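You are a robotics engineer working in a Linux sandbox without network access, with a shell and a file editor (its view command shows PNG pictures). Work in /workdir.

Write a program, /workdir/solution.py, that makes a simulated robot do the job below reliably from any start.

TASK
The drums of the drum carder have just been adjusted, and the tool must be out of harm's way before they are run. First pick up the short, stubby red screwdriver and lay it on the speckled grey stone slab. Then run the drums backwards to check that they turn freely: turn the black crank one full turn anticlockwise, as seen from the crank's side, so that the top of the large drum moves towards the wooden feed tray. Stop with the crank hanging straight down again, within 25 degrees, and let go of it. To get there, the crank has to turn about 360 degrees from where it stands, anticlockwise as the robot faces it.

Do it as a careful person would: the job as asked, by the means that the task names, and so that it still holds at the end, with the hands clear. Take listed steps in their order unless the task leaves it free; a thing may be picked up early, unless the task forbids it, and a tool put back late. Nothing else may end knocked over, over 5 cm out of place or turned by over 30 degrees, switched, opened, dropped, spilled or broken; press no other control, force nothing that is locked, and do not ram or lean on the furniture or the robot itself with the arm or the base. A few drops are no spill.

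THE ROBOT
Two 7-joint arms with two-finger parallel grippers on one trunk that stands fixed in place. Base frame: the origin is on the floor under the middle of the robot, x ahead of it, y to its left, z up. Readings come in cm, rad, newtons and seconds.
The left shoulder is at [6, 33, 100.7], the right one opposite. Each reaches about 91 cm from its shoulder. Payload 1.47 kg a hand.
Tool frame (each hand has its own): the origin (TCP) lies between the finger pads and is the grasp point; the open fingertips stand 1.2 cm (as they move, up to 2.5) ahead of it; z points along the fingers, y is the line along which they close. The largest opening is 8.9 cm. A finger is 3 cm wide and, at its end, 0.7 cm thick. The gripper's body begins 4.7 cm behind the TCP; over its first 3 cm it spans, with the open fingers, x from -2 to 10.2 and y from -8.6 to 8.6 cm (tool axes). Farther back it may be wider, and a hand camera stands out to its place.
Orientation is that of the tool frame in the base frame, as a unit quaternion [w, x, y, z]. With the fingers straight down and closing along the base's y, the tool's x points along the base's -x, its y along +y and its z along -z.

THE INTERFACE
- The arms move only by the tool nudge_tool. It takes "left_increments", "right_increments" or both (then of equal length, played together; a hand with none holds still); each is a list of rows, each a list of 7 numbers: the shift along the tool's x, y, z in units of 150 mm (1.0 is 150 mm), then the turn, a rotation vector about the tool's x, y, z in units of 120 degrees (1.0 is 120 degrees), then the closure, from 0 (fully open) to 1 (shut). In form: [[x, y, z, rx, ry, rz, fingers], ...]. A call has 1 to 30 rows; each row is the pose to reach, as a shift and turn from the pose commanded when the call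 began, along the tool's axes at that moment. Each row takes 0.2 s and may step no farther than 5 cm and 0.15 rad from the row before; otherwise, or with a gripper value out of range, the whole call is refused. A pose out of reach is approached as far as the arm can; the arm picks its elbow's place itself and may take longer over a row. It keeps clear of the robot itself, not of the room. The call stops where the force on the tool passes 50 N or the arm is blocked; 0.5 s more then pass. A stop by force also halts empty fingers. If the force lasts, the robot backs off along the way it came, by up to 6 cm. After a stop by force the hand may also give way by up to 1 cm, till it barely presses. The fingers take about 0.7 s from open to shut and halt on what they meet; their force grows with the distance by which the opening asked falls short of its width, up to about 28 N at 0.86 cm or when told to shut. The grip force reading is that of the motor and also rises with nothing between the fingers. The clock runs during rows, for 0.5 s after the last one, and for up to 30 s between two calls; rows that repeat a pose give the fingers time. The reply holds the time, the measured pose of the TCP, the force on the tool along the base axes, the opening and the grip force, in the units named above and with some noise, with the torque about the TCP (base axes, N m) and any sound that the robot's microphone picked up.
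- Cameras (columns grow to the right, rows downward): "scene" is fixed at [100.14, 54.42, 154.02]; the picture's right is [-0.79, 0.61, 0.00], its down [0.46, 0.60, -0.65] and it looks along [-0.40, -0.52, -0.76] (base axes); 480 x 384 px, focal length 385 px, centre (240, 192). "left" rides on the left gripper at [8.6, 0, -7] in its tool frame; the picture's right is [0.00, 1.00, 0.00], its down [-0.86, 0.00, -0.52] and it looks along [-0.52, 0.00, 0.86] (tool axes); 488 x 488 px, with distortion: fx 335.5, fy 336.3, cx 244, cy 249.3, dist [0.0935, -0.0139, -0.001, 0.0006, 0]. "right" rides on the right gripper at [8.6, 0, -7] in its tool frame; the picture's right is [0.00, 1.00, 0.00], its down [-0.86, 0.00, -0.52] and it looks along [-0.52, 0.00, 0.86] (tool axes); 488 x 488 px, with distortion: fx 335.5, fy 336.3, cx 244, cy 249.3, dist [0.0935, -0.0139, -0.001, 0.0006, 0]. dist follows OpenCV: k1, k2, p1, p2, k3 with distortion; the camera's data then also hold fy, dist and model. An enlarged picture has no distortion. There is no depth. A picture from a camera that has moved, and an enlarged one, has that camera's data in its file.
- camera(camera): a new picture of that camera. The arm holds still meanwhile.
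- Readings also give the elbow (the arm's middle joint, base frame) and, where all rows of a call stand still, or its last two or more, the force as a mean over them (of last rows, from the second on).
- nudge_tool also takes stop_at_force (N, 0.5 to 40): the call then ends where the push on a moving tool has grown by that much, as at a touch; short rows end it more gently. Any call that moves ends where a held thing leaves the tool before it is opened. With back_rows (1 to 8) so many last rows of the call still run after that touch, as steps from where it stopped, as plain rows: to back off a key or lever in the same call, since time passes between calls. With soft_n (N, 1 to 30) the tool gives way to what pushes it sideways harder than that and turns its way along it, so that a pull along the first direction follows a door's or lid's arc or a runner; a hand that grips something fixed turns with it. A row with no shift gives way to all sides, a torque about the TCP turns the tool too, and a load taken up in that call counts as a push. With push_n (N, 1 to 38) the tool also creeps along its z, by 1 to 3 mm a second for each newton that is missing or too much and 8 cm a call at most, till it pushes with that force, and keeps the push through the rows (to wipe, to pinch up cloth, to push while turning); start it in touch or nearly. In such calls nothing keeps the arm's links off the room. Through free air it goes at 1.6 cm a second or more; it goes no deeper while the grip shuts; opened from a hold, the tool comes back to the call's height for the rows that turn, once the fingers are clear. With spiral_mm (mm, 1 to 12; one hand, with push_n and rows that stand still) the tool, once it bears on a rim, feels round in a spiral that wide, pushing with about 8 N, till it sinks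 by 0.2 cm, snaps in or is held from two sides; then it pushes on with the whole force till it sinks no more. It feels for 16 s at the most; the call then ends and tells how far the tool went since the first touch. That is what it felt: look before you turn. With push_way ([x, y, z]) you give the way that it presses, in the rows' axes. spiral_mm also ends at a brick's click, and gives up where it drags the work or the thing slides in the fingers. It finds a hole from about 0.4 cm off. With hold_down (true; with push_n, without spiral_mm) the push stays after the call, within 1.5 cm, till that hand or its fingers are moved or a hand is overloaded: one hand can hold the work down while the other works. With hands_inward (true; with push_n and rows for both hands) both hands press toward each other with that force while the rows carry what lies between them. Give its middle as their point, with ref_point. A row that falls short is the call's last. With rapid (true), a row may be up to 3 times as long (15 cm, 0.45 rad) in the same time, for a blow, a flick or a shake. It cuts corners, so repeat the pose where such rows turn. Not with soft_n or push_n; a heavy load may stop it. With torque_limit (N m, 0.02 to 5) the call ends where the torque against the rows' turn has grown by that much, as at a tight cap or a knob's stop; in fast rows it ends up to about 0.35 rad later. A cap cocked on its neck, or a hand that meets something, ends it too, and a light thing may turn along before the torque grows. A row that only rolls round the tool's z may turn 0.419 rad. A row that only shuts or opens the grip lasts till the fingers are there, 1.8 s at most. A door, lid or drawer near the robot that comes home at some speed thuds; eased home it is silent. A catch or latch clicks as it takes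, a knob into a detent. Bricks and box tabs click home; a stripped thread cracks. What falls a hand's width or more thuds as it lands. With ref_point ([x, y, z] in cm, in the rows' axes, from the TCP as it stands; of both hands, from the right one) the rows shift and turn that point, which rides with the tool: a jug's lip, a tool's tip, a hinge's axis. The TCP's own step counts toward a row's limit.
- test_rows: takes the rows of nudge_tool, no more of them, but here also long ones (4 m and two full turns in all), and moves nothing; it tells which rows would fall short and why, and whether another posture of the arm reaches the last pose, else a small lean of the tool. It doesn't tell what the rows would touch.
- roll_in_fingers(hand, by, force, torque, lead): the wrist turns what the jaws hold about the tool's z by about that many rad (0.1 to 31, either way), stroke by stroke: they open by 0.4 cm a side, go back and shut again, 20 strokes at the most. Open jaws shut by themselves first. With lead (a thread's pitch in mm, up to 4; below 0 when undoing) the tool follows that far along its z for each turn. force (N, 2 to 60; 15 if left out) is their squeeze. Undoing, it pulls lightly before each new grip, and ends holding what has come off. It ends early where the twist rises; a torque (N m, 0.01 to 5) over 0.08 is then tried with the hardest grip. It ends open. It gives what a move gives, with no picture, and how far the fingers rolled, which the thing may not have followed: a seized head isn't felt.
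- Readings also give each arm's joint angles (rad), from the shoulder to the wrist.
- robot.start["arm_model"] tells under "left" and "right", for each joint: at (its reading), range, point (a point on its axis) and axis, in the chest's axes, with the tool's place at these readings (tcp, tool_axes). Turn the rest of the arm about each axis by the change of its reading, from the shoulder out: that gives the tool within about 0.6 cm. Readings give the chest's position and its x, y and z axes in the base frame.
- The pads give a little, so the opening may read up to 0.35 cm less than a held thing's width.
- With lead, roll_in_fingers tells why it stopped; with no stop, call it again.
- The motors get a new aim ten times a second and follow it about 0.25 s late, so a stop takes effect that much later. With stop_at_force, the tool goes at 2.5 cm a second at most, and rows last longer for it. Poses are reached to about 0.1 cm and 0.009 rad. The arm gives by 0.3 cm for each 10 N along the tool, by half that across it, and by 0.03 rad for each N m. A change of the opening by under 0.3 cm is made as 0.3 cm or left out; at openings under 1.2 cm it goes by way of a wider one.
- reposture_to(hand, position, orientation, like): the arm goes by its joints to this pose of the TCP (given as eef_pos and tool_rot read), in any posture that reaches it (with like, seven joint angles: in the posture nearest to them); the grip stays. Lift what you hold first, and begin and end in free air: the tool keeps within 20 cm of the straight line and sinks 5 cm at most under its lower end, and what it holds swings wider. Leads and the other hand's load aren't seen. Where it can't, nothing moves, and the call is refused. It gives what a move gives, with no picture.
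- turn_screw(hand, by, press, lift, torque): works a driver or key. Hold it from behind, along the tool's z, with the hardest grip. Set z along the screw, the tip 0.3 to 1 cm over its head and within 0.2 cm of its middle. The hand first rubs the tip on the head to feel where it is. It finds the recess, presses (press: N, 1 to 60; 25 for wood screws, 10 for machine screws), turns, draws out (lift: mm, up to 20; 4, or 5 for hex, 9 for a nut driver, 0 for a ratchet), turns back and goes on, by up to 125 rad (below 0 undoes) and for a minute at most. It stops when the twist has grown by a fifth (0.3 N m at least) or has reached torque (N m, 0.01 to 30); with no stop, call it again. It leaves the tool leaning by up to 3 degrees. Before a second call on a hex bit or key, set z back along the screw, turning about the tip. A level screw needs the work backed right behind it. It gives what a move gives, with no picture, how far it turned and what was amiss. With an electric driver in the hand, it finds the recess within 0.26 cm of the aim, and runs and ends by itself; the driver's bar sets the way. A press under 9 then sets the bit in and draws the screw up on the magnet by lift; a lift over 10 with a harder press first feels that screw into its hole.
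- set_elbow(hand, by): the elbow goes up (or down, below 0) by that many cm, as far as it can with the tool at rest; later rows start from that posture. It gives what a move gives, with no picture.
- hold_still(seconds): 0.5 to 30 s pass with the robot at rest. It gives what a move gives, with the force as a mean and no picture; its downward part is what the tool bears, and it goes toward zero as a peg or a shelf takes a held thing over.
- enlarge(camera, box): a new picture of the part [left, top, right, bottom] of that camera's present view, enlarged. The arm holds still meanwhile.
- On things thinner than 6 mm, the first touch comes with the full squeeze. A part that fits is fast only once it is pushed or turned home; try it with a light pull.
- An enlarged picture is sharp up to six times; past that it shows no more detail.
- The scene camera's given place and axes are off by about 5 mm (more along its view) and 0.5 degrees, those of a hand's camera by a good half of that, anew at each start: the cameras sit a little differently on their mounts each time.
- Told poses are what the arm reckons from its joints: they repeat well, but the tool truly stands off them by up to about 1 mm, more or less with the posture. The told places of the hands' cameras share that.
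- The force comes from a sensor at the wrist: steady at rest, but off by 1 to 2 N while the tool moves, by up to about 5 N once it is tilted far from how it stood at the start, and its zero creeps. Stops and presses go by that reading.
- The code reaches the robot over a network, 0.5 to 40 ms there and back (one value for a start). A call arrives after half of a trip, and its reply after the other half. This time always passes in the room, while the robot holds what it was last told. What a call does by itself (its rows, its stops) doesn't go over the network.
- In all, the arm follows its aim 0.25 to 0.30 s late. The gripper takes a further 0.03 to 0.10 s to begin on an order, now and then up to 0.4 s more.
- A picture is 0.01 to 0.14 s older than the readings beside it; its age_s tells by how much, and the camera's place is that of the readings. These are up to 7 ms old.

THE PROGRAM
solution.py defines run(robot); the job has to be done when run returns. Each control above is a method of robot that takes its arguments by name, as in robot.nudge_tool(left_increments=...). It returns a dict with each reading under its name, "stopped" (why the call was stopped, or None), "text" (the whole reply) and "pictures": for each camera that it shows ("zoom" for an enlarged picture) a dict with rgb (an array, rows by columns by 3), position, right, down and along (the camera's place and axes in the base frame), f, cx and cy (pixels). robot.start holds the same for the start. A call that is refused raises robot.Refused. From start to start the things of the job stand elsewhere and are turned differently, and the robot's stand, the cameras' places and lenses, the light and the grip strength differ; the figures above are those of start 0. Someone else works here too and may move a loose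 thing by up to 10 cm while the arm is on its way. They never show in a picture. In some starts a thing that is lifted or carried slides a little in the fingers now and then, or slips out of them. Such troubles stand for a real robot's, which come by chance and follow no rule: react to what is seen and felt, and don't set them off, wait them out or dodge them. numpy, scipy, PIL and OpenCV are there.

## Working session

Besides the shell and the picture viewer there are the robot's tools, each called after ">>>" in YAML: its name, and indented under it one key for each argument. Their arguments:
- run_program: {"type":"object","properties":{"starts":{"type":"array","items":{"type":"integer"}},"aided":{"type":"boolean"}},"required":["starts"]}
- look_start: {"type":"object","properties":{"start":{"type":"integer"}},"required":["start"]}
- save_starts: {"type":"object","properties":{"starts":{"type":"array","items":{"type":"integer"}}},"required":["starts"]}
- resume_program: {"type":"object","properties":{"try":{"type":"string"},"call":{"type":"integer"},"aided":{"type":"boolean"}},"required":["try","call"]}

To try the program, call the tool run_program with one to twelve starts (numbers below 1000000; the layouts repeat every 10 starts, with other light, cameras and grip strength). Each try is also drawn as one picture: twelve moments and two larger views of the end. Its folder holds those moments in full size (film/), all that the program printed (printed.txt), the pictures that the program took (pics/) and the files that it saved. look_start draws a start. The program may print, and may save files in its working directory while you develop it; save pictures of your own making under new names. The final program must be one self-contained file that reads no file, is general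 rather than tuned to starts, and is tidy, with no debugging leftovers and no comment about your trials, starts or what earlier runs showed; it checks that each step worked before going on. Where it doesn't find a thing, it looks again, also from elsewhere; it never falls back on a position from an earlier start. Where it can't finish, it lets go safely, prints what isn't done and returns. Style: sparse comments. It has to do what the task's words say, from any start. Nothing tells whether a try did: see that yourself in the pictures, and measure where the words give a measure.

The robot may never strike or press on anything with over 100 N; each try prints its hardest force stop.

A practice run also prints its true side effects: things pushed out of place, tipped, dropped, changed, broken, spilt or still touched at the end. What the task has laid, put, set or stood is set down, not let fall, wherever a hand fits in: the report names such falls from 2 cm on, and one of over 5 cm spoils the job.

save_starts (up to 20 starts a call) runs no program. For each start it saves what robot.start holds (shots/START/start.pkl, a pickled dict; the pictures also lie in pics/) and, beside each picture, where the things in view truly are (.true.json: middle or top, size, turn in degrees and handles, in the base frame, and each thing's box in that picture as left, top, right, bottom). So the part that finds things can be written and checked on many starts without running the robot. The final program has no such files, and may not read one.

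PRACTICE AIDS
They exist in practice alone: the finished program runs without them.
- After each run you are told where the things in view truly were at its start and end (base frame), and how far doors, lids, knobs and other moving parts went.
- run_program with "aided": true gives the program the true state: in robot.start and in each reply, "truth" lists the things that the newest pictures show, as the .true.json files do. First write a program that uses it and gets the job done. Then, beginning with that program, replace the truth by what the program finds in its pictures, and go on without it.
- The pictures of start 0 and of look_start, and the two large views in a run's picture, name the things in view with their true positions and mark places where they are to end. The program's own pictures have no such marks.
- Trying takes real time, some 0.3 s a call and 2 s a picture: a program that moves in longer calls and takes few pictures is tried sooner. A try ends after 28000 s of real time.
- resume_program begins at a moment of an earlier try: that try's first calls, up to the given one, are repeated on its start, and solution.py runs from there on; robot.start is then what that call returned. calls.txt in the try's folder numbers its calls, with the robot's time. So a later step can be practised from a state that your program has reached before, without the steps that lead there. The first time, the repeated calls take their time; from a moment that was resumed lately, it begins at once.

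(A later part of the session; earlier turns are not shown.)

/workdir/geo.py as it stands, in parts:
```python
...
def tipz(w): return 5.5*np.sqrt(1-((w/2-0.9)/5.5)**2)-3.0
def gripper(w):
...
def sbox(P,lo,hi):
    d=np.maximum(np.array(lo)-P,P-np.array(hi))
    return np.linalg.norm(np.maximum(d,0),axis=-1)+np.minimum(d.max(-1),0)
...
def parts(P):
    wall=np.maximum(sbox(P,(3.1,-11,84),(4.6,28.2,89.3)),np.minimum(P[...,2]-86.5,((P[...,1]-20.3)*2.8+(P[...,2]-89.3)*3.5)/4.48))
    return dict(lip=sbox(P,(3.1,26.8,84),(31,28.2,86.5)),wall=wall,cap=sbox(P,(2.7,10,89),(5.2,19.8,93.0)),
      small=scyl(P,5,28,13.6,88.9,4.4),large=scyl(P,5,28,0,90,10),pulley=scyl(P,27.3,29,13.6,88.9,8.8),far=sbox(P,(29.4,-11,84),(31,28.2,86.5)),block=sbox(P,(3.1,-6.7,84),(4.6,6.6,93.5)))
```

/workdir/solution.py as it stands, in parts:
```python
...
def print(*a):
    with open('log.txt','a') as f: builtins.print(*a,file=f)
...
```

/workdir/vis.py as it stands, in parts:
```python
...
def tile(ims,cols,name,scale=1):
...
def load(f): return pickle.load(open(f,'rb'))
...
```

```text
truly, at the start (base frame, cm): stubby screwdriver middle [73.2, -9.9, 85.9], turned 135.0 degrees; granite slab middle [47.1, 14.2, 80.8], turned -42.0 degrees; crank middle [45.2, -15.7, 87.0], turned to 0.0 degrees (shut 0.0, open 360.0); crank side rear block screw middle [46.7, -20.1, 93.2], turned to -0.0 degrees (shut 0.0, open 360.0); crank side bearing block middle [48.0, -18.7, 91.1], slid to -0.08 (shut -0.2, open 0.4); crank side front block screw middle [51.9, -14.9, 93.2], turned to -0.0 degrees (shut 0.0, open 360.0); yellow hold-down lever middle [39.6, -29.7, 88.8], turned to 0.0 degrees (shut 0.0, open 90.0); hold-down jaw middle [41.5, -27.7, 87.9], slid to -0.01 (shut -0.1, open 0.2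); rear cap screw middle [56.5, -10.3, 92.9], turned to -0.0 degrees (shut 0.0, open 360.0); fibre guard middle [57.8, -11.4, 92.9], slid to 0.0 (shut 0.0, open 0.8); fibre guard screw middle [57.8, -11.5, 92.8], turned to -0.0 degrees (shut 0.0, open 360.0); large drum middle [57.6, -27.5, 90.0], turned to 0.0 degrees (shut 0.0, open 360.0); crank grip middle [40.5, -12.9, 79.8], turned to 0.0 degrees (shut 0.0, open 360.0); drum carder middle [63.8, -21.8, 87.7], turned 135.0 degrees; small drum middle [68.2, -18.7, 88.9], turned to 0.0 degrees (shut 0.0, open 360.0); ink pad middle [29.0, 26.9, 80.8], turned 135.0 degrees
truly, at the end (base frame, cm): stubby screwdriver middle [47.0, 13.2, 82.9], turned 125.0 degrees; granite slab middle [47.1, 14.2, 80.8], turned -42.0 degrees; crank middle [45.2, -15.7, 87.0], turned to 0.0 degrees (shut 0.0, open 360.0); crank grip middle [40.5, -12.9, 79.8], turned to -0.0 degrees (shut 0.0, open 360.0); crank side rear block screw middle [46.7, -20.1, 93.2], turned to -0.0 degrees (shut 0.0, open 360.0); crank side bearing block middle [48.0, -18.7, 91.1], slid to -0.08 (shut -0.2, open 0.4); crank side front block screw middle [51.9, -14.9, 93.2], turned to -0.0 degrees (shut 0.0, open 360.0); hold-down jaw middle [41.5, -27.7, 87.9], slid to -0.01 (shut -0.1, open 0.2); yellow hold-down lever middle [39.6, -29.7, 88.8], turned to 0.0 degrees (shut 0.0, open 90.0); fibre guard middle [57.8, -11.4, 92.9], slid to 0.0 (shut 0.0, open 0.8); large drum middle [57.6, -27.5, 90.0], turned to 0.0 degrees (shut 0.0, open 360.0); drum carder middle [63.8, -21.8, 87.7], turned 135.0 degrees; small drum middle [68.2, -18.7, 88.9], turned to 0.0 degrees (shut 0.0, open 360.0); sponge middle [44.5, 38.9, 81.6]; ink pad middle [29.0, 26.9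, 80.8], turned 135.0 degrees
truly, parts that move: crank turns from 0 (shut) to 360 (open) degrees: 0 at the start, 0 to 0 on the way, 0 at the end; crank side rear block screw turns from 0 (shut) to 360 (open) degrees: -0 at the start, -0 to -0 on the way, -0 at the end; crank side bearing block slides from -2 (shut) to 4 (open) mm: -0.8 at the start, -0.8 to -0.8 on the way, -0.8 at the end; crank side front block screw turns from 0 (shut) to 360 (open) degrees: -0 at the start, -0 to -0 on the way, -0 at the end; yellow hold-down lever turns from 0 (shut) to 90 (open) degrees: 0 at the start, 0 to 0 on the way, 0 at the end; hold-down jaw slides from -1 (shut) to 2 (open) mm: -0.1 at the start, -0.1 to -0.1 on the way, -0.1 at the end; rear cap screw turns from 0 (shut) to 360 (open) degrees: -0 at the start, -0 to -0 on the way, -0 at the end; fibre guard slides from 0 (shut) to 8 (open) mm: 0 at the start, 0 to 0 on the way, 0 at the end

start 7: the program ran to its end; ended at 33 s after 30 calls; force stops 0; side effects: none; picture: runs/005_start7/film.png
truly, at the start (base frame, cm): stubby screwdriver middle [73.2, -9.9, 85.9], turned 135.0 degrees; granite slab middle [55.5, 18.0, 80.8], turned 58.0 degrees; crank middle [45.2, -15.7, 87.0], turned to 0.0 degrees (shut 0.0, open 360.0); crank side rear block screw middle [46.7, -20.1, 93.2], turned to -0.0 degrees (shut 0.0, open 360.0); crank side bearing block middle [48.0, -18.7, 91.1], slid to -0.08 (shut -0.2, open 0.4); crank side front block screw middle [51.9, -14.9, 93.2], turned to -0.0 degrees (shut 0.0, open 360.0); yellow hold-down lever middle [39.6, -29.7, 88.8], turned to 0.0 degrees (shut 0.0, open 90.0); hold-down jaw middle [41.5, -27.7, 87.9], slid to -0.01 (shut -0.1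, open 0.2); rear cap screw middle [56.5, -10.3, 92.9], turned to -0.0 degrees (shut 0.0, open 360.0); fibre guard middle [57.8, -11.4, 92.9], slid to 0.0 (shut 0.0, open 0.8); fibre guard screw middle [57.8, -11.5, 92.8], turned to -0.0 degrees (shut 0.0, open 360.0); crank grip middle [40.5, -12.9, 79.8], turned to 0.0 degrees (shut 0.0, open 360.0); front cap screw middle [61.2, -5.4, 92.9], turned to -0.0 degrees (shut 0.0, open 360.0); large drum middle [57.6, -27.5, 90.0], turned to 0.0 degrees (shut 0.0, open 360.0); ink pad middle [29.0, 26.9, 80.8], turned 135.0 degrees; drum carder middle [63.8, -21.8, 87.7], turned 135.0 degrees
truly, at the end (base frame, cm): stubby screwdriver middle [55.3, 17.3, 82.9], turned 125.0 degrees; granite slab middle [55.5, 18.0, 80.8], turned 58.0 degrees; crank middle [45.2, -15.7, 87.0], turned to 0.0 degrees (shut 0.0, open 360.0); crank grip middle [40.5, -12.9, 79.8], turned to 0.0 degrees (shut 0.0, open 360.0); crank side rear block screw middle [46.7, -20.1, 93.2], turned to 0.0 degrees (shut 0.0, open 360.0); crank side bearing block middle [48.0, -18.7, 91.1], slid to -0.08 (shut -0.2, open 0.4); crank side front block screw middle [51.9, -14.9, 93.2], turned to 0.0 degrees (shut 0.0, open 360.0); hold-down jaw middle [41.5, -27.7, 87.9], slid to -0.01 (shut -0.1, open 0.2); yellow hold-down lever middle [39.6, -29.7, 88.8], turned to 0.0 degrees (shut 0.0, open 90.0); fibre guard middle [57.8, -11.4, 92.9], slid to -0.0 (shut 0.0, open 0.8); large drum middle [57.6, -27.5, 90.0], turned to 0.0 degrees (shut 0.0, open 360.0); drum carder middle [63.8, -21.8, 87.7], turned 135.0 degrees; small drum middle [68.2, -18.7, 88.9], turned to 0.0 degrees (shut 0.0, open 360.0); sponge middle [44.5, 38.9, 81.6]; ink pad middle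 [29.0, 26.9, 80.8], turned 135.0 degrees; pulley side bearing block middle [66.9, -37.7, 91.1], slid to 0.01 (shut -0.2, open 0.4)
truly, parts that move: crank turns from 0 (shut) to 360 (open) degrees: 0 at the start, 0 to 0 on the way, 0 at the end; crank side rear block screw turns from 0 (shut) to 360 (open) degrees: -0 at the start, -0 to -0 on the way, 0 at the end; crank side bearing block slides from -2 (shut) to 4 (open) mm: -0.8 at the start, -0.8 to -0.8 on the way, -0.8 at the end; crank side front block screw turns from 0 (shut) to 360 (open) degrees: -0 at the start, -0 to -0 on the way, 0 at the end; yellow hold-down lever turns from 0 (shut) to 90 (open) degrees: 0 at the start, 0 to 0 on the way, 0 at the end; hold-down jaw slides from -1 (shut) to 2 (open) mm: -0.1 at the start, -0.1 to -0.1 on the way, -0.1 at the end; rear cap screw turns from 0 (shut) to 360 (open) degrees: -0 at the start, -0 to -0 on the way, 0 at the end; fibre guard slides from 0 (shut) to 8 (open) mm: 0 at the start, 0 to 0 on the way, -0 at the end

start 8: the program ran to its end; ended at 35 s after 30 calls; force stops 0; side effects: none; picture: runs/005_start8/film.png
truly, at the start (base frame, cm): stubby screwdriver middle [76.8, 0.7, 85.9], turned 135.0 degrees; granite slab middle [70.0, 32.5, 80.8], turned 36.0 degrees; crank middle [48.7, -5.1, 87.0], turned to 0.0 degrees (shut 0.0, open 360.0); crank side rear block screw middle [50.2, -9.5, 93.2], turned to -0.0 degrees (shut 0.0, open 360.0); yellow hold-down lever middle [43.1, -19.1, 88.8], turned to 0.0 degrees (shut 0.0, open 90.0); hold-down jaw middle [45.1, -17.1, 87.9], slid to -0.01 (shut -0.1, open 0.2); crank side bearing block middle [51.6, -8.1, 91.1], slid to -0.08 (shut -0.2, open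 0.4); crank side front block screw middle [55.4, -4.3, 93.2], turned to -0.0 degrees (shut 0.0, open 360.0); large drum middle [61.2, -16.9, 90.0], turned to 0.0 degrees (shut 0.0, open 360.0); fibre guard middle [61.3, -0.8, 92.9], slid to 0.0 (shut 0.0, open 0.8); crank grip middle [44.0, -2.3, 79.8], turned to 0.0 degrees (shut 0.0, open 360.0); drum carder middle [67.3, -11.2, 87.7], turned 135.0 degrees; front cap screw middle [64.8, 5.2, 92.9], turned to -0.0 degrees (shut 0.0, open 360.0); small drum middle [71.8, -8.1, 88.9], turned to 0.0 degrees (shut 0.0, open 360.0); ink pad middle [32.5, 37.5, 80.8], turned 135.0 degrees
truly, at the end (base frame, cm): stubby screwdriver middle [69.8, 31.8, 82.9], turned 125.0 degrees; granite slab middle [70.0, 32.5, 80.8], turned 36.0 degrees; crank middle [48.8, -5.1, 87.0], turned to 0.0 degrees (shut 0.0, open 360.0); crank grip middle [44.0, -2.2, 79.8], turned to -0.0 degrees (shut 0.0, open 360.0); crank side rear block screw middle [50.2, -9.5, 93.2], turned to 0.0 degrees (shut 0.0, open 360.0); crank side bearing block middle [51.6, -8.1, 91.1], slid to -0.08 (shut -0.2, open 0.4); crank side front block screw middle [55.4, -4.3, 93.2], turned to 0.0 degrees (shut 0.0, open 360.0); hold-down jaw middle [45.1, -17.1, 87.9], slid to -0.01 (shut -0.1, open 0.2); fibre guard middle [61.3, -0.8, 92.9], slid to 0.0 (shut 0.0, open 0.8); yellow hold-down lever middle [43.1, -19.1, 88.8], turned to 0.0 degrees (shut 0.0, open 90.0); large drum middle [61.2, -16.9, 90.0], turned to 0.0 degrees (shut 0.0, open 360.0); drum carder middle [67.3, -11.2, 87.7], turned 135.0 degrees; small drum middle [71.8, -8.1, 88.9], turned to 0.0 degrees (shut 0.0, open 360.0); ink pad middle [32.5, 37.5, 80.8], turned 135.0 degrees; sponge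 middle [48.1, 49.5, 81.6]
truly, parts that move: crank turns from 0 (shut) to 360 (open) degrees: 0 at the start, 0 to 0 on the way, 0 at the end; crank side rear block screw turns from 0 (shut) to 360 (open) degrees: -0 at the start, -0 to -0 on the way, 0 at the end; yellow hold-down lever turns from 0 (shut) to 90 (open) degrees: 0 at the start, 0 to 0 on the way, 0 at the end; hold-down jaw slides from -1 (shut) to 2 (open) mm: -0.1 at the start, -0.1 to -0.1 on the way, -0.1 at the end; crank side bearing block slides from -2 (shut) to 4 (open) mm: -0.8 at the start, -0.8 to -0.8 on the way, -0.8 at the end; crank side front block screw turns from 0 (shut) to 360 (open) degrees: -0 at the start, -0 to -0 on the way, 0 at the end; large drum turns from 0 (shut) to 360 (open) degrees: 0 at the start, 0 to 0 on the way, 0 at the end; fibre guard slides from 0 (shut) to 8 (open) mm: 0 at the start, 0 to 0 on the way, 0 at the end

start 10: the program ran to its end; ended at 35 s after 30 calls; force stops 0; side effects: none; picture: runs/005_start10/film.png
truly, at the start (base frame, cm): stubby screwdriver middle [80.3, -9.9, 85.9], turned 135.0 degrees; granite slab middle [72.4, 27.5, 80.8], turned 11.0 degrees; crank middle [52.3, -15.7, 87.0], turned to 0.0 degrees (shut 0.0, open 360.0); crank side rear block screw middle [53.8, -20.1, 93.2], turned to -0.0 degrees (shut 0.0, open 360.0); crank side bearing block middle [55.1, -18.7, 91.1], slid to -0.08 (shut -0.2, open 0.4); yellow hold-down lever middle [46.6, -29.7, 88.8], turned to 0.0 degrees (shut 0.0, open 90.0); hold-down jaw middle [48.6, -27.7, 87.9], slid to -0.01 (shut -0.1, open 0.2); crank side front block screw middle [59.0, -14.9, 93.2], turned to -0.0 degrees (shut 0.0, open 360.0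); crank grip middle [47.5, -12.9, 79.8], turned to 0.0 degrees (shut 0.0, open 360.0); rear cap screw middle [63.5, -10.3, 92.9], turned to -0.0 degrees (shut 0.0, open 360.0); ink pad middle [36.1, 26.9, 80.8], turned 135.0 degrees; fibre guard middle [64.8, -11.4, 92.9], slid to 0.0 (shut 0.0, open 0.8); fibre guard screw middle [64.8, -11.5, 92.8], turned to -0.0 degrees (shut 0.0, open 360.0); large drum middle [64.7, -27.5, 90.0], turned to 0.0 degrees (shut 0.0, open 360.0); front cap screw middle [68.3, -5.4, 92.9], turned to -0.0 degrees (shut 0.0, open 360.0); sponge middle [51.6, 38.9, 81.6]
truly, at the end (base frame, cm): stubby screwdriver middle [71.8, 26.8, 82.9], turned 121.0 degrees; granite slab middle [72.4, 27.5, 80.8], turned 11.0 degrees; crank middle [52.3, -15.7, 87.0], turned to 0.0 degrees (shut 0.0, open 360.0); crank grip middle [47.5, -12.9, 79.8], turned to -0.0 degrees (shut 0.0, open 360.0); crank side bearing block middle [55.1, -18.7, 91.1], slid to -0.08 (shut -0.2, open 0.4); hold-down jaw middle [48.6, -27.7, 87.9], slid to -0.01 (shut -0.1, open 0.2); fibre guard middle [64.8, -11.4, 92.9], slid to 0.0 (shut 0.0, open 0.8); yellow hold-down lever middle [46.6, -29.7, 88.8], turned to 0.0 degrees (shut 0.0, open 90.0); large drum middle [64.7, -27.5, 90.0], turned to 0.0 degrees (shut 0.0, open 360.0); drum carder middle [70.8, -21.8, 87.7], turned 135.0 degrees; small drum middle [75.3, -18.7, 88.9], turned to 0.0 degrees (shut 0.0, open 360.0); sponge middle [51.6, 38.9, 81.6]; ink pad middle [36.1, 26.9, 80.8], turned 135.0 degrees
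truly, parts that move: crank turns from 0 (shut) to 360 (open) degrees: 0 at the start, 0 to 0 on the way, 0 at the end; crank side rear block screw turns from 0 (shut) to 360 (open) degrees: -0 at the start, -0 to -0 on the way, -0 at the end; crank side bearing block slides from -2 (shut) to 4 (open) mm: -0.8 at the start, -0.8 to -0.8 on the way, -0.8 at the end; yellow hold-down lever turns from 0 (shut) to 90 (open) degrees: 0 at the start, 0 to 0 on the way, 0 at the end; hold-down jaw slides from -1 (shut) to 2 (open) mm: -0.1 at the start, -0.1 to -0.1 on the way, -0.1 at the end; crank side front block screw turns from 0 (shut) to 360 (open) degrees: -0 at the start, -0 to -0 on the way, -0 at the end; crank grip turns from 0 (shut) to 360 (open) degrees: 0 at the start, 0 to 0 on the way, -0 at the end; rear cap screw turns from 0 (shut) to 360 (open) degrees: -0 at the start, -0 to -0 on the way, -0 at the end

start 11: the program ran to its end; ended at 35 s after 30 calls; force stops 0; side effects: none; picture: runs/005_start11/film.png
truly, at the start (base frame, cm): stubby screwdriver middle [76.8, 0.7, 85.9], turned 135.0 degrees; granite slab middle [70.2, 39.1, 80.8], turned 76.0 degrees; crank middle [48.7, -5.1, 87.0], turned to 0.0 degrees (shut 0.0, open 360.0); crank side rear block screw middle [50.2, -9.5, 93.2], turned to -0.0 degrees (shut 0.0, open 360.0); yellow hold-down lever middle [43.1, -19.1, 88.8], turned to 0.0 degrees (shut 0.0, open 90.0); hold-down jaw middle [45.1, -17.1, 87.9], slid to -0.01 (shut -0.1, open 0.2); crank side bearing block middle [51.6, -8.1, 91.1], slid to -0.08 (shut -0.2, open 0.4); crank side front block screw middle [55.4, -4.3, 93.2], turned to -0.0 degrees (shut 0.0, open 360.0); large drum middle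 [61.2, -16.9, 90.0], turned to 0.0 degrees (shut 0.0, open 360.0); rear cap screw middle [60.0, 0.4, 92.9], turned to -0.0 degrees (shut 0.0, open 360.0); fibre guard screw middle [61.3, -0.9, 92.8], turned to -0.0 degrees (shut 0.0, open 360.0); fibre guard middle [61.3, -0.8, 92.9], slid to 0.0 (shut 0.0, open 0.8); crank grip middle [44.0, -2.3, 79.8], turned to 0.0 degrees (shut 0.0, open 360.0); drum carder middle [67.3, -11.2, 87.7], turned 135.0 degrees; pulley side bearing block middle [70.4, -27.1, 91.1], slid to 0.01 (shut -0.2, open 0.4); small drum middle [71.8, -8.1, 88.9], turned to 0.0 degrees (shut 0.0, open 360.0)
truly, at the end (base frame, cm): stubby screwdriver middle [70.0, 38.5, 82.9], turned 125.0 degrees; granite slab middle [70.2, 39.1, 80.8], turned 76.0 degrees; crank middle [48.8, -5.1, 87.0], turned to 0.0 degrees (shut 0.0, open 360.0); crank grip middle [44.0, -2.2, 79.8], turned to -0.0 degrees (shut 0.0, open 360.0); crank side rear block screw middle [50.2, -9.5, 93.2], turned to 0.0 degrees (shut 0.0, open 360.0); crank side bearing block middle [51.6, -8.1, 91.1], slid to -0.08 (shut -0.2, open 0.4); crank side front block screw middle [55.4, -4.3, 93.2], turned to 0.0 degrees (shut 0.0, open 360.0); hold-down jaw middle [45.1, -17.1, 87.9], slid to -0.01 (shut -0.1, open 0.2); yellow hold-down lever middle [43.1, -19.1, 88.8], turned to 0.0 degrees (shut 0.0, open 90.0); fibre guard middle [61.3, -0.8, 92.9], slid to 0.0 (shut 0.0, open 0.8); large drum middle [61.2, -16.9, 90.0], turned to 0.0 degrees (shut 0.0, open 360.0); drum carder middle [67.3, -11.2, 87.7], turned 135.0 degrees; small drum middle [71.8, -8.1, 88.9], turned to 0.0 degrees (shut 0.0, open 360.0); ink pad middle [32.5, 37.5, 80.8], turned 135.0 degrees; sponge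 middle [48.1, 49.5, 81.6]; pulley side bearing block middle [70.4, -27.1, 91.1], slid to 0.01 (shut -0.2, open 0.4)
truly, parts that move: crank turns from 0 (shut) to 360 (open) degrees: 0 at the start, 0 to 0 on the way, 0 at the end; crank side rear block screw turns from 0 (shut) to 360 (open) degrees: -0 at the start, -0 to -0 on the way, 0 at the end; yellow hold-down lever turns from 0 (shut) to 90 (open) degrees: 0 at the start, 0 to 0 on the way, 0 at the end; hold-down jaw slides from -1 (shut) to 2 (open) mm: -0.1 at the start, -0.1 to -0.1 on the way, -0.1 at the end; crank side bearing block slides from -2 (shut) to 4 (open) mm: -0.8 at the start, -0.8 to -0.8 on the way, -0.8 at the end; crank side front block screw turns from 0 (shut) to 360 (open) degrees: -0 at the start, -0 to -0 on the way, 0 at the end; large drum turns from 0 (shut) to 360 (open) degrees: 0 at the start, 0 to 0 on the way, 0 at the end; rear cap screw turns from 0 (shut) to 360 (open) degrees: -0 at the start, -0 to -0 on the way, 0 at the end

start 12: the program ran to its end; ended at 31 s after 30 calls; force stops 0; side effects: none; picture: runs/005_start12/film.png
truly, at the start (base frame, cm): stubby screwdriver middle [73.2, -9.9, 85.9], turned 135.0 degrees; granite slab middle [54.6, 14.3, 80.8], turned 3.0 degrees; crank middle [45.2, -15.7, 87.0], turned to 0.0 degrees (shut 0.0, open 360.0); crank side rear block screw middle [46.7, -20.1, 93.2], turned to -0.0 degrees (shut 0.0, open 360.0); yellow hold-down lever middle [39.6, -29.7, 88.8], turned to 0.0 degrees (shut 0.0, open 90.0); crank side bearing block middle [48.0, -18.7, 91.1], slid to -0.08 (shut -0.2, open 0.4); hold-down jaw middle [41.5, -27.7, 87.9], slid to -0.01 (shut -0.1, open 0.2);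 crank side front block screw middle [51.9, -14.9, 93.2], turned to -0.0 degrees (shut 0.0, open 360.0); large drum middle [57.6, -27.5, 90.0], turned to 0.0 degrees (shut 0.0, open 360.0); rear cap screw middle [56.5, -10.3, 92.9], turned to -0.0 degrees (shut 0.0, open 360.0); fibre guard middle [57.8, -11.4, 92.9], slid to 0.0 (shut 0.0, open 0.8); fibre guard screw middle [57.8, -11.5, 92.8], turned to -0.0 degrees (shut 0.0, open 360.0); crank grip middle [40.5, -12.9, 79.8], turned to 0.0 degrees (shut 0.0, open 360.0); front cap screw middle [61.2, -5.4, 92.9], turned to -0.0 degrees (shut 0.0, open 360.0); drum carder middle [63.8, -21.8, 87.7], turned 135.0 degrees; small drum middle [68.2, -18.7, 88.9], turned to 0.0 degrees (shut 0.0, open 360.0)
truly, at the end (base frame, cm): stubby screwdriver middle [54.5, 13.7, 82.9], turned 125.0 degrees; granite slab middle [54.6, 14.3, 80.8], turned 3.0 degrees; crank middle [45.2, -15.7, 87.0], turned to 0.0 degrees (shut 0.0, open 360.0); crank grip middle [40.5, -12.9, 79.8], turned to -0.0 degrees (shut 0.0, open 360.0); crank side rear block screw middle [46.7, -20.1, 93.2], turned to -0.0 degrees (shut 0.0, open 360.0); crank side bearing block middle [48.0, -18.7, 91.1], slid to -0.08 (shut -0.2, open 0.4); crank side front block screw middle [51.9, -14.9, 93.2], turned to -0.0 degrees (shut 0.0, open 360.0); hold-down jaw middle [41.5, -27.7, 87.9], slid to -0.01 (shut -0.1, open 0.2); yellow hold-down lever middle [39.6, -29.7, 88.8], turned to 0.0 degrees (shut 0.0, open 90.0); fibre guard middle [57.8, -11.4, 92.9], slid to -0.0 (shut 0.0, open 0.8); front cap screw middle [61.2, -5.4, 92.9], turned to -0.0 degrees (shut 0.0, open 360.0); large drum middle [57.6, -27.5, 90.0], turned to 0.0 degrees (shut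 0.0, open 360.0); drum carder middle [63.8, -21.8, 87.7], turned 135.0 degrees; small drum middle [68.2, -18.7, 88.9], turned to 0.0 degrees (shut 0.0, open 360.0); ink pad middle [29.0, 26.9, 80.8], turned 135.0 degrees
truly, parts that move: crank turns from 0 (shut) to 360 (open) degrees: 0 at the start, 0 to 0 on the way, 0 at the end; crank side rear block screw turns from 0 (shut) to 360 (open) degrees: -0 at the start, -0 to -0 on the way, -0 at the end; yellow hold-down lever turns from 0 (shut) to 90 (open) degrees: 0 at the start, 0 to 0 on the way, 0 at the end; crank side bearing block slides from -2 (shut) to 4 (open) mm: -0.8 at the start, -0.8 to -0.8 on the way, -0.8 at the end; hold-down jaw slides from -1 (shut) to 2 (open) mm: -0.1 at the start, -0.1 to -0.1 on the way, -0.1 at the end; crank side front block screw turns from 0 (shut) to 360 (open) degrees: -0 at the start, -0 to -0 on the way, -0 at the end; large drum turns from 0 (shut) to 360 (open) degrees: 0 at the start, 0 to 0 on the way, 0 at the end; rear cap screw turns from 0 (shut) to 360 (open) degrees: -0 at the start, -0 to -0 on the way, -0 at the end
```

```bash
cd /workdir; for i in 0 3 10; do echo == $i; grep -E 'LOOK|plan' runs/005_start$i/log.txt | cut -c1-110; done; sed -n 7,17p runs/005_start0/log.txt | cut -c1-300; for i in 1 2 4 5 6 7 8 11 12; do echo == $i $(grep -E 'plan' runs/005_start$i/log.txt) $(grep -E 'LOOK (lift|over|low)' runs/005_start$i/log.txt | awk '{print $7}'); done
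```

```text
== 0
LOOK start [80.3, -9.9, 85.9] [72.4, 27.5, 80.8]
LOOK first ([80.3, -9.9, 85.9], 135.0, 0) ([72.4, 27.5, 80.8], 11.0)
plan [ 1.98  0.6   3.03  0.9  -2.9  50.   15.    8.  ]
LOOK pre0 ([80.3, -9.9, 85.9], 135.0, 0) ([72.4, 27.5, 80.8], 11.0)
LOOK near ([82.1, -16.2, 85.9], 135.0, 0) ([72.4, 27.5, 80.8], 11.0)
LOOK at ([82.1, -16.2, 85.9], 135.0, 0) ([72.4, 27.5, 80.8], 11.0)
LOOK lift ([82.1, -16.2, 85.9], 135.0, 0) ([72.4, 27.5, 80.8], 11.0)
LOOK mid ([82.1, -16.2, 85.9], 135.0, 0) ([72.4, 27.5, 80.8], 11.0)
LOOK over ([82.1, -16.2, 85.9], 135.0, 0) ([72.4, 27.5, 80.8], 11.0)
LOOK low ([82.1, -16.2, 85.9], 135.0, 0) ([72.4, 27.5, 80.8], 11.0)
LOOK down ([82.1, -16.2, 85.9], 135.0, 0) ([72.4, 27.5, 80.8], 11.0)
LOOK after ([82.1, -16.2, 85.9], 135.0, 0) ([72.4, 27.5, 80.8], 11.0)
LOOK R1 ([82.1, -16.2, 85.9], 135.0, 0) ([72.4, 27.5, 80.8], 11.0)
LOOK R2 ([82.1, -16.2, 85.9], 135.0, 0) ([72.4, 27.5, 80.8], 11.0)
LOOK end ([82.1, -16.2, 85.9], 135.0, 0) ([72.4, 27.5, 80.8], 11.0)
== 3
LOOK start [80.3, -2.8, 85.9] [59.8, 20.3, 80.8]
LOOK first ([80.3, -2.8, 85.9], 135.0, 0) ([59.8, 20.3, 80.8], 2.0)
plan [ 2.32  0.85  3.67  0.9  -2.9  35.    0.    8.  ]
LOOK pre0 ([80.3, -2.8, 85.9], 135.0, 0) ([59.8, 20.3, 80.8], 2.0)
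LOOK near ([80.3, -2.8, 85.9], 135.0, 0) ([59.8, 20.3, 80.8], 2.0)
LOOK at ([80.4, -2.8, 85.9], 134.0, 0) ([59.8, 20.3, 80.8], 2.0)
LOOK lift ([78.4, -0.2, 86.1], 128.0, 67) ([59.8, 20.3, 80.8], 2.0)
LOOK mid ([78.3, -0.2, 86.1], 128.0, 71) ([59.8, 20.3, 80.8], 2.0)
LOOK over ([78.4, -0.1, 85.9], 129.0, 60) ([59.8, 20.3, 80.8], 2.0)
LOOK low ([78.4, -0.1, 85.9], 129.0, 60) ([59.8, 20.3, 80.8], 2.0)
LOOK down ([78.4, -0.1, 85.9], 129.0, 60) ([62.9, 24.2, 80.8], 0.0)
LOOK after ([78.4, -0.1, 85.9], 129.0, 60) ([62.9, 24.2, 80.8], 0.0)
LOOK R1 ([78.4, -0.1, 85.9], 129.0, 60) ([62.9, 24.2, 80.8], 0.0)
LOOK R2 ([78.4, -0.1, 85.9], 129.0, 60) ([62.9, 24.2, 80.8], 0.0)
LOOK end ([78.4, -0.1, 85.9], 129.0, 60) ([62.9, 24.2, 80.8], 0.0)
== 10
LOOK start [80.3, -9.9, 85.9] [72.4, 27.5, 80.8]
LOOK first ([80.3, -9.9, 85.9], 135.0, 0) ([72.4, 27.5, 80.8], 11.0)
plan [ 1.98  0.6   3.03  0.9  -2.9  50.   15.    8.  ]
LOOK pre0 ([80.3, -9.9, 85.9], 135.0, 0) ([72.4, 27.5, 80.8], 11.0)
LOOK near ([80.3, -9.9, 85.9], 135.0, 0) ([72.4, 27.5, 80.8], 11.0)
LOOK at ([80.3, -10.0, 85.9], 135.0, 0) ([72.4, 27.5, 80.8], 11.0)
LOOK lift ([79.4, -7.6, 91.6], 120.0, 3) ([72.4, 27.5, 80.8], 11.0)
LOOK mid ([79.4, -7.6, 91.6], 120.0, 3) ([72.4, 27.5, 80.8], 11.0)
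LOOK over ([71.9, 26.8, 88.7], 120.0, 3) ([72.4, 27.5, 80.8], 11.0)
LOOK low ([72.0, 26.8, 85.1], 120.0, 4) ([72.4, 27.5, 80.8], 11.0)
LOOK down ([71.8, 26.7, 83.0], 120.0, 3) ([72.4, 27.5, 80.8], 11.0)
LOOK after ([71.8, 26.8, 82.9], 121.0, 0) ([72.4, 27.5, 80.8], 11.0)
LOOK R1 ([71.8, 26.8, 82.9], 121.0, 0) ([72.4, 27.5, 80.8], 11.0)
LOOK R2 ([71.8, 26.8, 82.9], 121.0, 0) ([72.4, 27.5, 80.8], 11.0)
LOOK end ([71.8, 26.8, 82.9], 121.0, 0) ([72.4, 27.5, 80.8], 11.0)
plan [ 1.98  0.6   3.03  0.9  -2.9  50.   15.    8.  ]
go left [76.9 -4.2 94.1] err 0.13 0.007 None [0.485, 0.881, -0.195, 1.101, 1.148, 0.784, -1.274] 2.24 [0.7, 0.5, -0.1] 11.8
LOOK pre0 ([80.3, -9.9, 85.9], 135.0, 0) ([72.4, 27.5, 80.8], 11.0)
go left [77.7 -6.2 89.6] err 0.2 0.004 None [0.476, 1.011, -0.161, 0.998, 1.159, 0.747, -1.295] 2.24 [0.6, 0.9, 0.2] 13.9
LOOK near ([82.1, -16.2, 85.9], 135.0, 0) ([72.4, 27.5, 80.8], 11.0)
go left [78.  -6.9 87.8] err 0.14 0.009 None [0.485, 1.079, -0.164, 0.922, 1.14, 0.742, -1.262] 2.24 [0.7, 0.8, 0.2] 15.5
LOOK at ([82.1, -16.2, 85.9], 135.0, 0) ([72.4, 27.5, 80.8], 11.0)
go left [78.1 -7.  87.9] err 0.01 0.0 None [0.485, 1.079, -0.164, 0.922, 1.14, 0.742, -1.262] 0.0 [0.6, 0.4, 0.2] 17.1
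go left [77.7 -3.9 93.2] err 0.09 0.004 None [0.476, 0.927, -0.218, 1.051, 1.164, 0.81, -1.278] 0.0 [0.2, 0.4, -0.1] 18.7
LOOK lift ([82.1, -16.2, 85.9], 135.0, 0) ([72.4, 27.5, 80.8], 11.0)
LOOK mid ([82.1, -16.2, 85.9], 135.0, 0) ([72.4, 27.5, 80.8], 11.0)
== 1 plan [ 2.41 0.97 2.58 1.02 -3.4 20. 10. 4. ] 0) 0) 1)
== 2 plan [ 2.41 0.94 3.59 1.02 -3.4 25. 10. 4. ] 1) 1) 1)
== 4 plan [ 2.32 0.85 3.67 0.9 -2.9 35. 0. 8. ] 3) 1) 1)
== 5 plan [ 2.41 0.94 3.59 1.02 -3.4 25. 10. 4. ] 0) 0) 1)
== 6 plan [ 2.41 0.94 3.59 1.02 -3.4 25. 10. 4. ] 0) 1) 0)
== 7 plan [ 2.41 0.94 3.59 1.02 -3.4 25. 10. 4. ] 0) 2) 2)
== 8 plan [ 2.41 0.97 2.58 1.02 -3.4 20. 10. 4. ] 0) 0) 1)
== 11 plan [ 2.41 0.97 2.58 1.02 -3.4 20. 10. 4. ] 0) 0) 0)
== 12 plan [ 2.41 0.94 3.59 1.02 -3.4 25. 10. 4. ] 0) 0) 0)
```

```bash
cd /workdir; cat > t3.py <<'E'
from geo import *
from scipy.ndimage import map_coordinates
import sys
g=[np.arange(-15,45,0.3),np.arange(-5,50,0.3),np.arange(80,112,0.3)]
G=np.stack(np.meshgrid(*g,indexing='ij'),-1)
D=np.min(list(parts(G).values()),0).astype(np.float32)
FL=sbox(G,(3.1,-11,84),(31,28.2,84.6)).astype(np.float32)
def look(D,P):
    I=np.rint((P-[-15,-5,80])/0.3).astype(int)
    return D[tuple(np.clip(I[...,k],0,D.shape[k]-1) for k in range(3))]
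piv={'L0':(53,-15.6),'L1':(49.5,-5),'L2':(45.9,-15.6),'L3':(53,-8.5),'L9':(56.5,-12.1)}
A=np.array([1,-1])/2**.5;Bv=np.array([1,1])/2**.5
def margin(p,R,S):
    c=p-24.7*R[:,:,2]-S; ax=(c*R[:,:,2]).sum(1); rad=np.linalg.norm(c-ax[:,None]*R[:,:,2],axis=1)
    return 64.89-np.hypot(ax,rad-7.6)
w=1.8
F,Bd=gripper(w); PTS=np.vstack([F,Bd])[::1]
def cands(mind=0.35):
    T,Y,L=[v.ravel() for v in np.meshgrid(np.arange(-60,80,5),np.arange(-45,46,7.5),np.arange(-30,46,5))]
    t=np.radians(T); z=0*t
    R0=np.stack([np.stack([np.cos(t),z,np.sin(t)],-1),np.stack([z,z-1,z],-1),np.stack([np.sin(t),z,-np.cos(t)],-1)],-1)
    Q=Rot.from_euler('z',-Y,degrees=True).as_matrix()@Rot.from_euler('x',-L,degrees=True).as_matrix()
    R=Q@R0; up=Q[:,:,2]
    c=np.column_stack([-1.6*np.sign(T),z,z+tipz(w)]); Rc=np.einsum('nij,nj->ni',R,c)
    low=(R[:,2,:]@F.T).min(1)-Rc[:,2]
    depth=(1.25+low)/up[:,2]
    off=-depth[:,None]*up-Rc
    ok=depth>mind
    return T[ok],Y[ok],L[ok],R[ok],off[ok],depth[ok]
T,Y,L,R,off,depth=cands()
P0=np.einsum('nij,kj->nki',R,PTS).astype(np.float32)+off[:,None]
print(len(T),PTS.shape)
res={}
for ca in (10,13,15.3,18,21,24):
  for cb in (19,20,21,22,23.3,25):
    for k,back in enumerate((3.8,2.5)):
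      q=np.array([ca-back,cb,85.9])
      cl=np.minimum(look(D,P0+q).min(1),look(FL,P0[:,len(F):]+q).min(1))
      for Ln,v in piv.items():
        for h,sh in (('l',(6,33)),('r',(6,-33))):
          s=np.array(sh)-v; m=margin(off+q,R,np.array([s@A,s@Bv,100.7]))
          c=np.where(m>0.4,cl,-9); i=c.argmax()
          key=(Ln,h,ca,cb)
          if key not in res or c[i]>res[key][0]: res[key]=(c[i],T[i],Y[i],L[i])
for Ln in piv:
  print(Ln)
  for ca in (10,13,15.3,18,21,24):
    print('%5.1f'%ca,' | '.join('%4.1f %3d %3d %3d r%4.1f'%(res[Ln,'l',ca,cb]+(res[Ln,'r',ca,cb][0],)) for cb in (19,20,21,22,23.3,25)))
E
time python3 t3.py
```

```text
5083 (1012, 3)
L0
 10.0  0.2   5 -37  35 r-0.5 |  0.4  10 -30  35 r-0.1 |  0.8  15 -22  35 r 0.1 |  1.0  15 -30  30 r 0.6 |  0.6  35  15  20 r 0.3 |  0.3  35  37 -20 r 0.0
 13.0  0.4   5 -45  35 r-0.1 |  1.1  10 -37  35 r 0.5 |  1.5  15 -30  30 r 0.7 |  1.3  20 -22  25 r 0.9 |  0.7  45  45  -5 r 0.5 |  0.3  35  37 -15 r 0.3
 15.3  0.1  10 -45  35 r-0.1 |  0.7  35  -7  35 r 0.1 |  1.0  25 -22  35 r 0.3 |  1.3  30 -15  25 r 0.5 |  0.9  30  -7  10 r 0.5 |  0.5  30  45 -25 r 0.6
 18.0 -0.1  20 -45  30 r-0.1 |  0.5  45   0  30 r 0.5 |  1.0  40  -7  30 r 0.8 |  1.3  40  -7  25 r 1.1 |  1.2  50  30 -10 r 0.6 |  0.6  30  45 -25 r 0.6
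 21.0 -0.3  30 -37  35 r-0.1 | -0.0  55   7  25 r 0.3 |  0.5  35 -30  35 r 0.8 |  0.7  50  -7  25 r 1.3 |  1.4  50  37 -25 r 0.6 |  0.3  40  37 -30 r 0.6
 24.0 -1.1  65   0  35 r-0.1 | -0.5  60  -7  35 r 0.2 | -0.3  60  -7  30 r 0.8 | -0.2  55 -22  35 r 0.8 |  0.1  60  22 -30 r 0.6 |  0.1  60  15 -30 r 0.3
L1
 10.0  0.2   5 -37  30 r-0.7 |  0.8   5 -22  30 r-0.5 |  1.5   5 -15  25 r-0.2 |  1.6   5 -15  15 r 0.1 |  1.1   5   0   5 r 0.3 |  0.3  35  37 -20 r-0.1
 13.0  0.4   5 -45  35 r-0.7 |  1.3   5 -45  35 r-0.1 |  1.9   5 -37  20 r 0.1 |  2.1   0 -45  20 r 0.5 |  1.5  -5 -45  20 r 0.3 |  0.6   5  45 -10 r-0.0
 15.3  0.4   5 -45  35 r-0.5 |  1.3   5 -45  35 r-0.2 |  2.0   5 -45  25 r 0.1 |  2.1   0 -45  20 r 0.1 |  1.7  25  45  -5 r 0.3 |  0.6   5  45 -15 r 0.2
 18.0  0.4   5 -45  35 r-0.7 |  1.3   5 -45  35 r-0.1 |  2.0   5 -45  25 r 0.2 |  1.9  25   0  20 r 0.5 |  1.7  25  45  -5 r 0.3 |  0.6   5  45 -15 r 0.1
 21.0  0.4   5 -45  35 r-0.7 |  1.3  10 -45  35 r-0.1 |  2.0  15 -45  25 r 0.1 |  1.8  30   0  20 r 0.4 |  1.8  40  45 -20 r 0.4 |  0.6  30  37 -30 r 0.0
 24.0  0.3  15 -45  35 r-0.7 |  1.2  15 -45  35 r-0.4 |  2.0  20 -45  30 r-0.3 |  1.5  30 -22  25 r-0.1 |  1.8  40  45 -20 r 0.2 |  0.6  30  37 -30 r 0.0
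L2
 10.0  0.2   5 -37  30 r 0.1 |  0.8   5 -22  30 r 0.8 |  1.6   5 -15  30 r 1.2 |  1.6   5 -15  15 r 1.4 |  1.0  30  37  15 r 1.1 |  0.3  35  37 -20 r 0.3
 13.0  0.4   5 -45  35 r 0.4 |  1.3   5 -45  35 r 1.3 |  1.9   5 -37  20 r 1.9 |  2.1   0 -45  20 r 1.8 |  1.4  -5 -45  25 r 1.3 |  0.6   5  45 -10 r 0.6
 15.3  0.4   5 -45  35 r 0.3 |  1.3   5 -45  35 r 1.3 |  2.0   5 -45  25 r 2.0 |  2.1   0 -45  20 r 1.6 |  1.7  25  45  -5 r 1.4 |  0.6   5  45 -15 r 0.6
 18.0  0.4   5 -45  35 r 0.3 |  1.3   5 -45  35 r 1.3 |  2.0  10 -45  25 r 2.0 |  1.9  25   0  20 r 1.7 |  1.7  40  45 -20 r 1.7 |  0.6  10  45 -20 r 0.6
 21.0  0.3  10 -45  35 r 0.3 |  1.3  10 -45  35 r 1.3 |  2.0  15 -45  25 r 2.0 |  1.7  25 -15  20 r 1.7 |  1.8  40  45 -20 r 1.7 |  0.6  30  37 -30 r 0.6
 24.0  0.3  15 -45  35 r 0.3 |  1.1  20 -45  35 r 1.2 |  2.0  20 -45  30 r 2.0 |  1.5  30 -22  25 r 1.7 |  1.8  40  45 -20 r 1.7 |  0.6  30  37 -30 r 0.6
L3
 10.0  0.2   5 -37  30 r-0.7 |  0.8  10 -22  35 r-0.7 |  1.1   5 -37  25 r-0.4 |  1.2  10 -30  25 r-0.1 |  0.7  30  15  20 r 0.3 |  0.3  35  37 -20 r-0.2
 13.0  0.4   5 -45  35 r-0.7 |  1.3   5 -45  35 r-0.2 |  1.7   5 -45  25 r 0.1 |  1.6  20 -15  20 r 0.1 |  1.0  40  45   0 r 0.3 |  0.4  10  45 -15 r-0.1
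 15.3  0.4   5 -45  35 r-0.7 |  1.3   5 -45  35 r-0.4 |  1.5  15 -30  30 r-0.5 |  1.8  25  -7  20 r-0.1 |  1.3  35  45 -10 r 0.2 |  0.6  15  45 -20 r 0.0
 18.0  0.3  15 -45  35 r-0.7 |  1.0  20 -37  35 r-0.1 |  1.5  25 -30  30 r 0.1 |  1.6  35   0  20 r 0.1 |  1.7  40  45 -20 r 0.1 |  0.6  20  45 -25 r 0.0
 21.0  0.2  20 -37  35 r-1.0 |  1.1  20 -45  35 r-0.6 |  1.3  20 -45  35 r-0.3 |  1.5  25 -45  25 r-0.1 |  1.8  45  45 -25 r 0.1 |  0.6  30  37 -30 r-0.2
 24.0 -0.1  25 -45  35 r-1.1 |  0.6  45 -15  35 r-0.8 |  0.8  35 -30  30 r-0.6 |  1.1  30 -45  35 r-0.6 |  1.1  50  37 -30 r-0.3 |  0.3  40  37 -30 r-0.2
L9
 10.0 -0.1  15 -30  35 r-0.7 |  0.2  15 -30  35 r-0.7 |  0.5  25 -15  35 r-0.7 |  0.8  15 -37  25 r-0.4 |  0.5  40   7  25 r-0.0 |  0.3  35  37 -20 r-0.2
 13.0  0.3  10 -45  35 r-0.7 |  0.6  15 -37  35 r-0.4 |  1.0  15 -45  30 r-0.2 |  1.2  20 -37  30 r-0.1 |  0.6  40   0  25 r-0.1 |  0.3  35  37 -15 r-0.1
 15.3 -0.0  15 -45  35 r-1.0 |  0.5  35 -15  35 r-0.6 |  0.9  40  -7  30 r-0.5 |  1.0  35 -15  30 r-0.5 |  0.7  45   0  20 r-0.1 |  0.3  35  30 -20 r-0.1
 18.0 -0.3  50   0  35 r-1.0 |  0.2  50   0  30 r-0.7 |  0.4  45  -7  30 r-0.6 |  0.9  45  -7  25 r-0.6 |  0.7  55  22 -10 r-0.1 |  0.3  45  37 -30 r-0.2
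 21.0 -0.6  60   0  35 r-1.1 | -0.3  60   0  35 r-1.0 | -0.2  55  -7  30 r-0.9 |  0.4  55  -7  25 r-0.9 |  0.2  60   7   0 r-0.5 |  0.3  50  22 -30 r-0.3
 24.0 -2.6  70  -7  35 r-1.6 | -2.4  70 -15  35 r-1.5 | -2.0  75  15 -30 r-1.5 | -2.3  75   7 -30 r-1.4 | -9.0 -60 -45 -30 r-1.1 | -9.0 -60 -45 -30 r-0.5
real	0m21.612s
user	0m17.542s
sys	0m4.359s
```

```bash
cd /workdir; sed -n 7,16p runs/005_start3/log.txt | cut -c1-330; python3 -c "
from vis import *
tile([load('runs/005_start3/%s.pkl'%n)['pic']['rgb'] for n in ('at','lift','down')]+[load('runs/005_start0/near.pkl')['pic']['rgb']],4,'v/z.png',1)"
```

```text
plan [ 2.32  0.85  3.67  0.9  -2.9  35.    0.    8.  ]
go left [77.2  1.3 94.6] err 0.07 0.003 None [0.449, 0.817, -0.176, 1.121, 0.691, 0.796, -0.771] 2.16 [0.2, 0.1, 0.1] 12.3
LOOK pre0 ([80.3, -2.8, 85.9], 135.0, 0) ([59.8, 20.3, 80.8], 2.0)
go left [78.   0.1 89.8] err 0.03 0.001 None [0.443, 0.923, -0.147, 1.066, 0.705, 0.735, -0.789] 2.16 [0.0, 0.0, 0.2] 14.3
LOOK near ([80.3, -2.8, 85.9], 135.0, 0) ([59.8, 20.3, 80.8], 2.0)
go left [78.4 -0.5 87.9] err 0.11 0.003 None [0.44, 0.967, -0.133, 1.04, 0.709, 0.714, -0.794] 2.21 [-0.5, 0.1, 1.7] 15.8
LOOK at ([80.4, -2.8, 85.9], 134.0, 0) ([59.8, 20.3, 80.8], 2.0)
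go left [78.4 -0.4 88. ] err 0.19 0.003 stopped in row 4 (left hand): the held thing left the tool; the commanded pose is now the measured one [0.438, 0.97, -0.129, 1.042, 0.71, 0.71, -0.799] 0.6 [0.0, 0.0, 0.0] 16.9
go left [78.   1.8 93.7] err 0.1 0.005 None [0.415, 0.852, -0.145, 1.086, 0.681, 0.791, -0.778] 0.55 [0.2, -0.1, -0.1] 18.5
LOOK lift ([78.4, -0.2, 86.1], 128.0, 67) ([59.8, 20.3, 80.8], 2.0)
```

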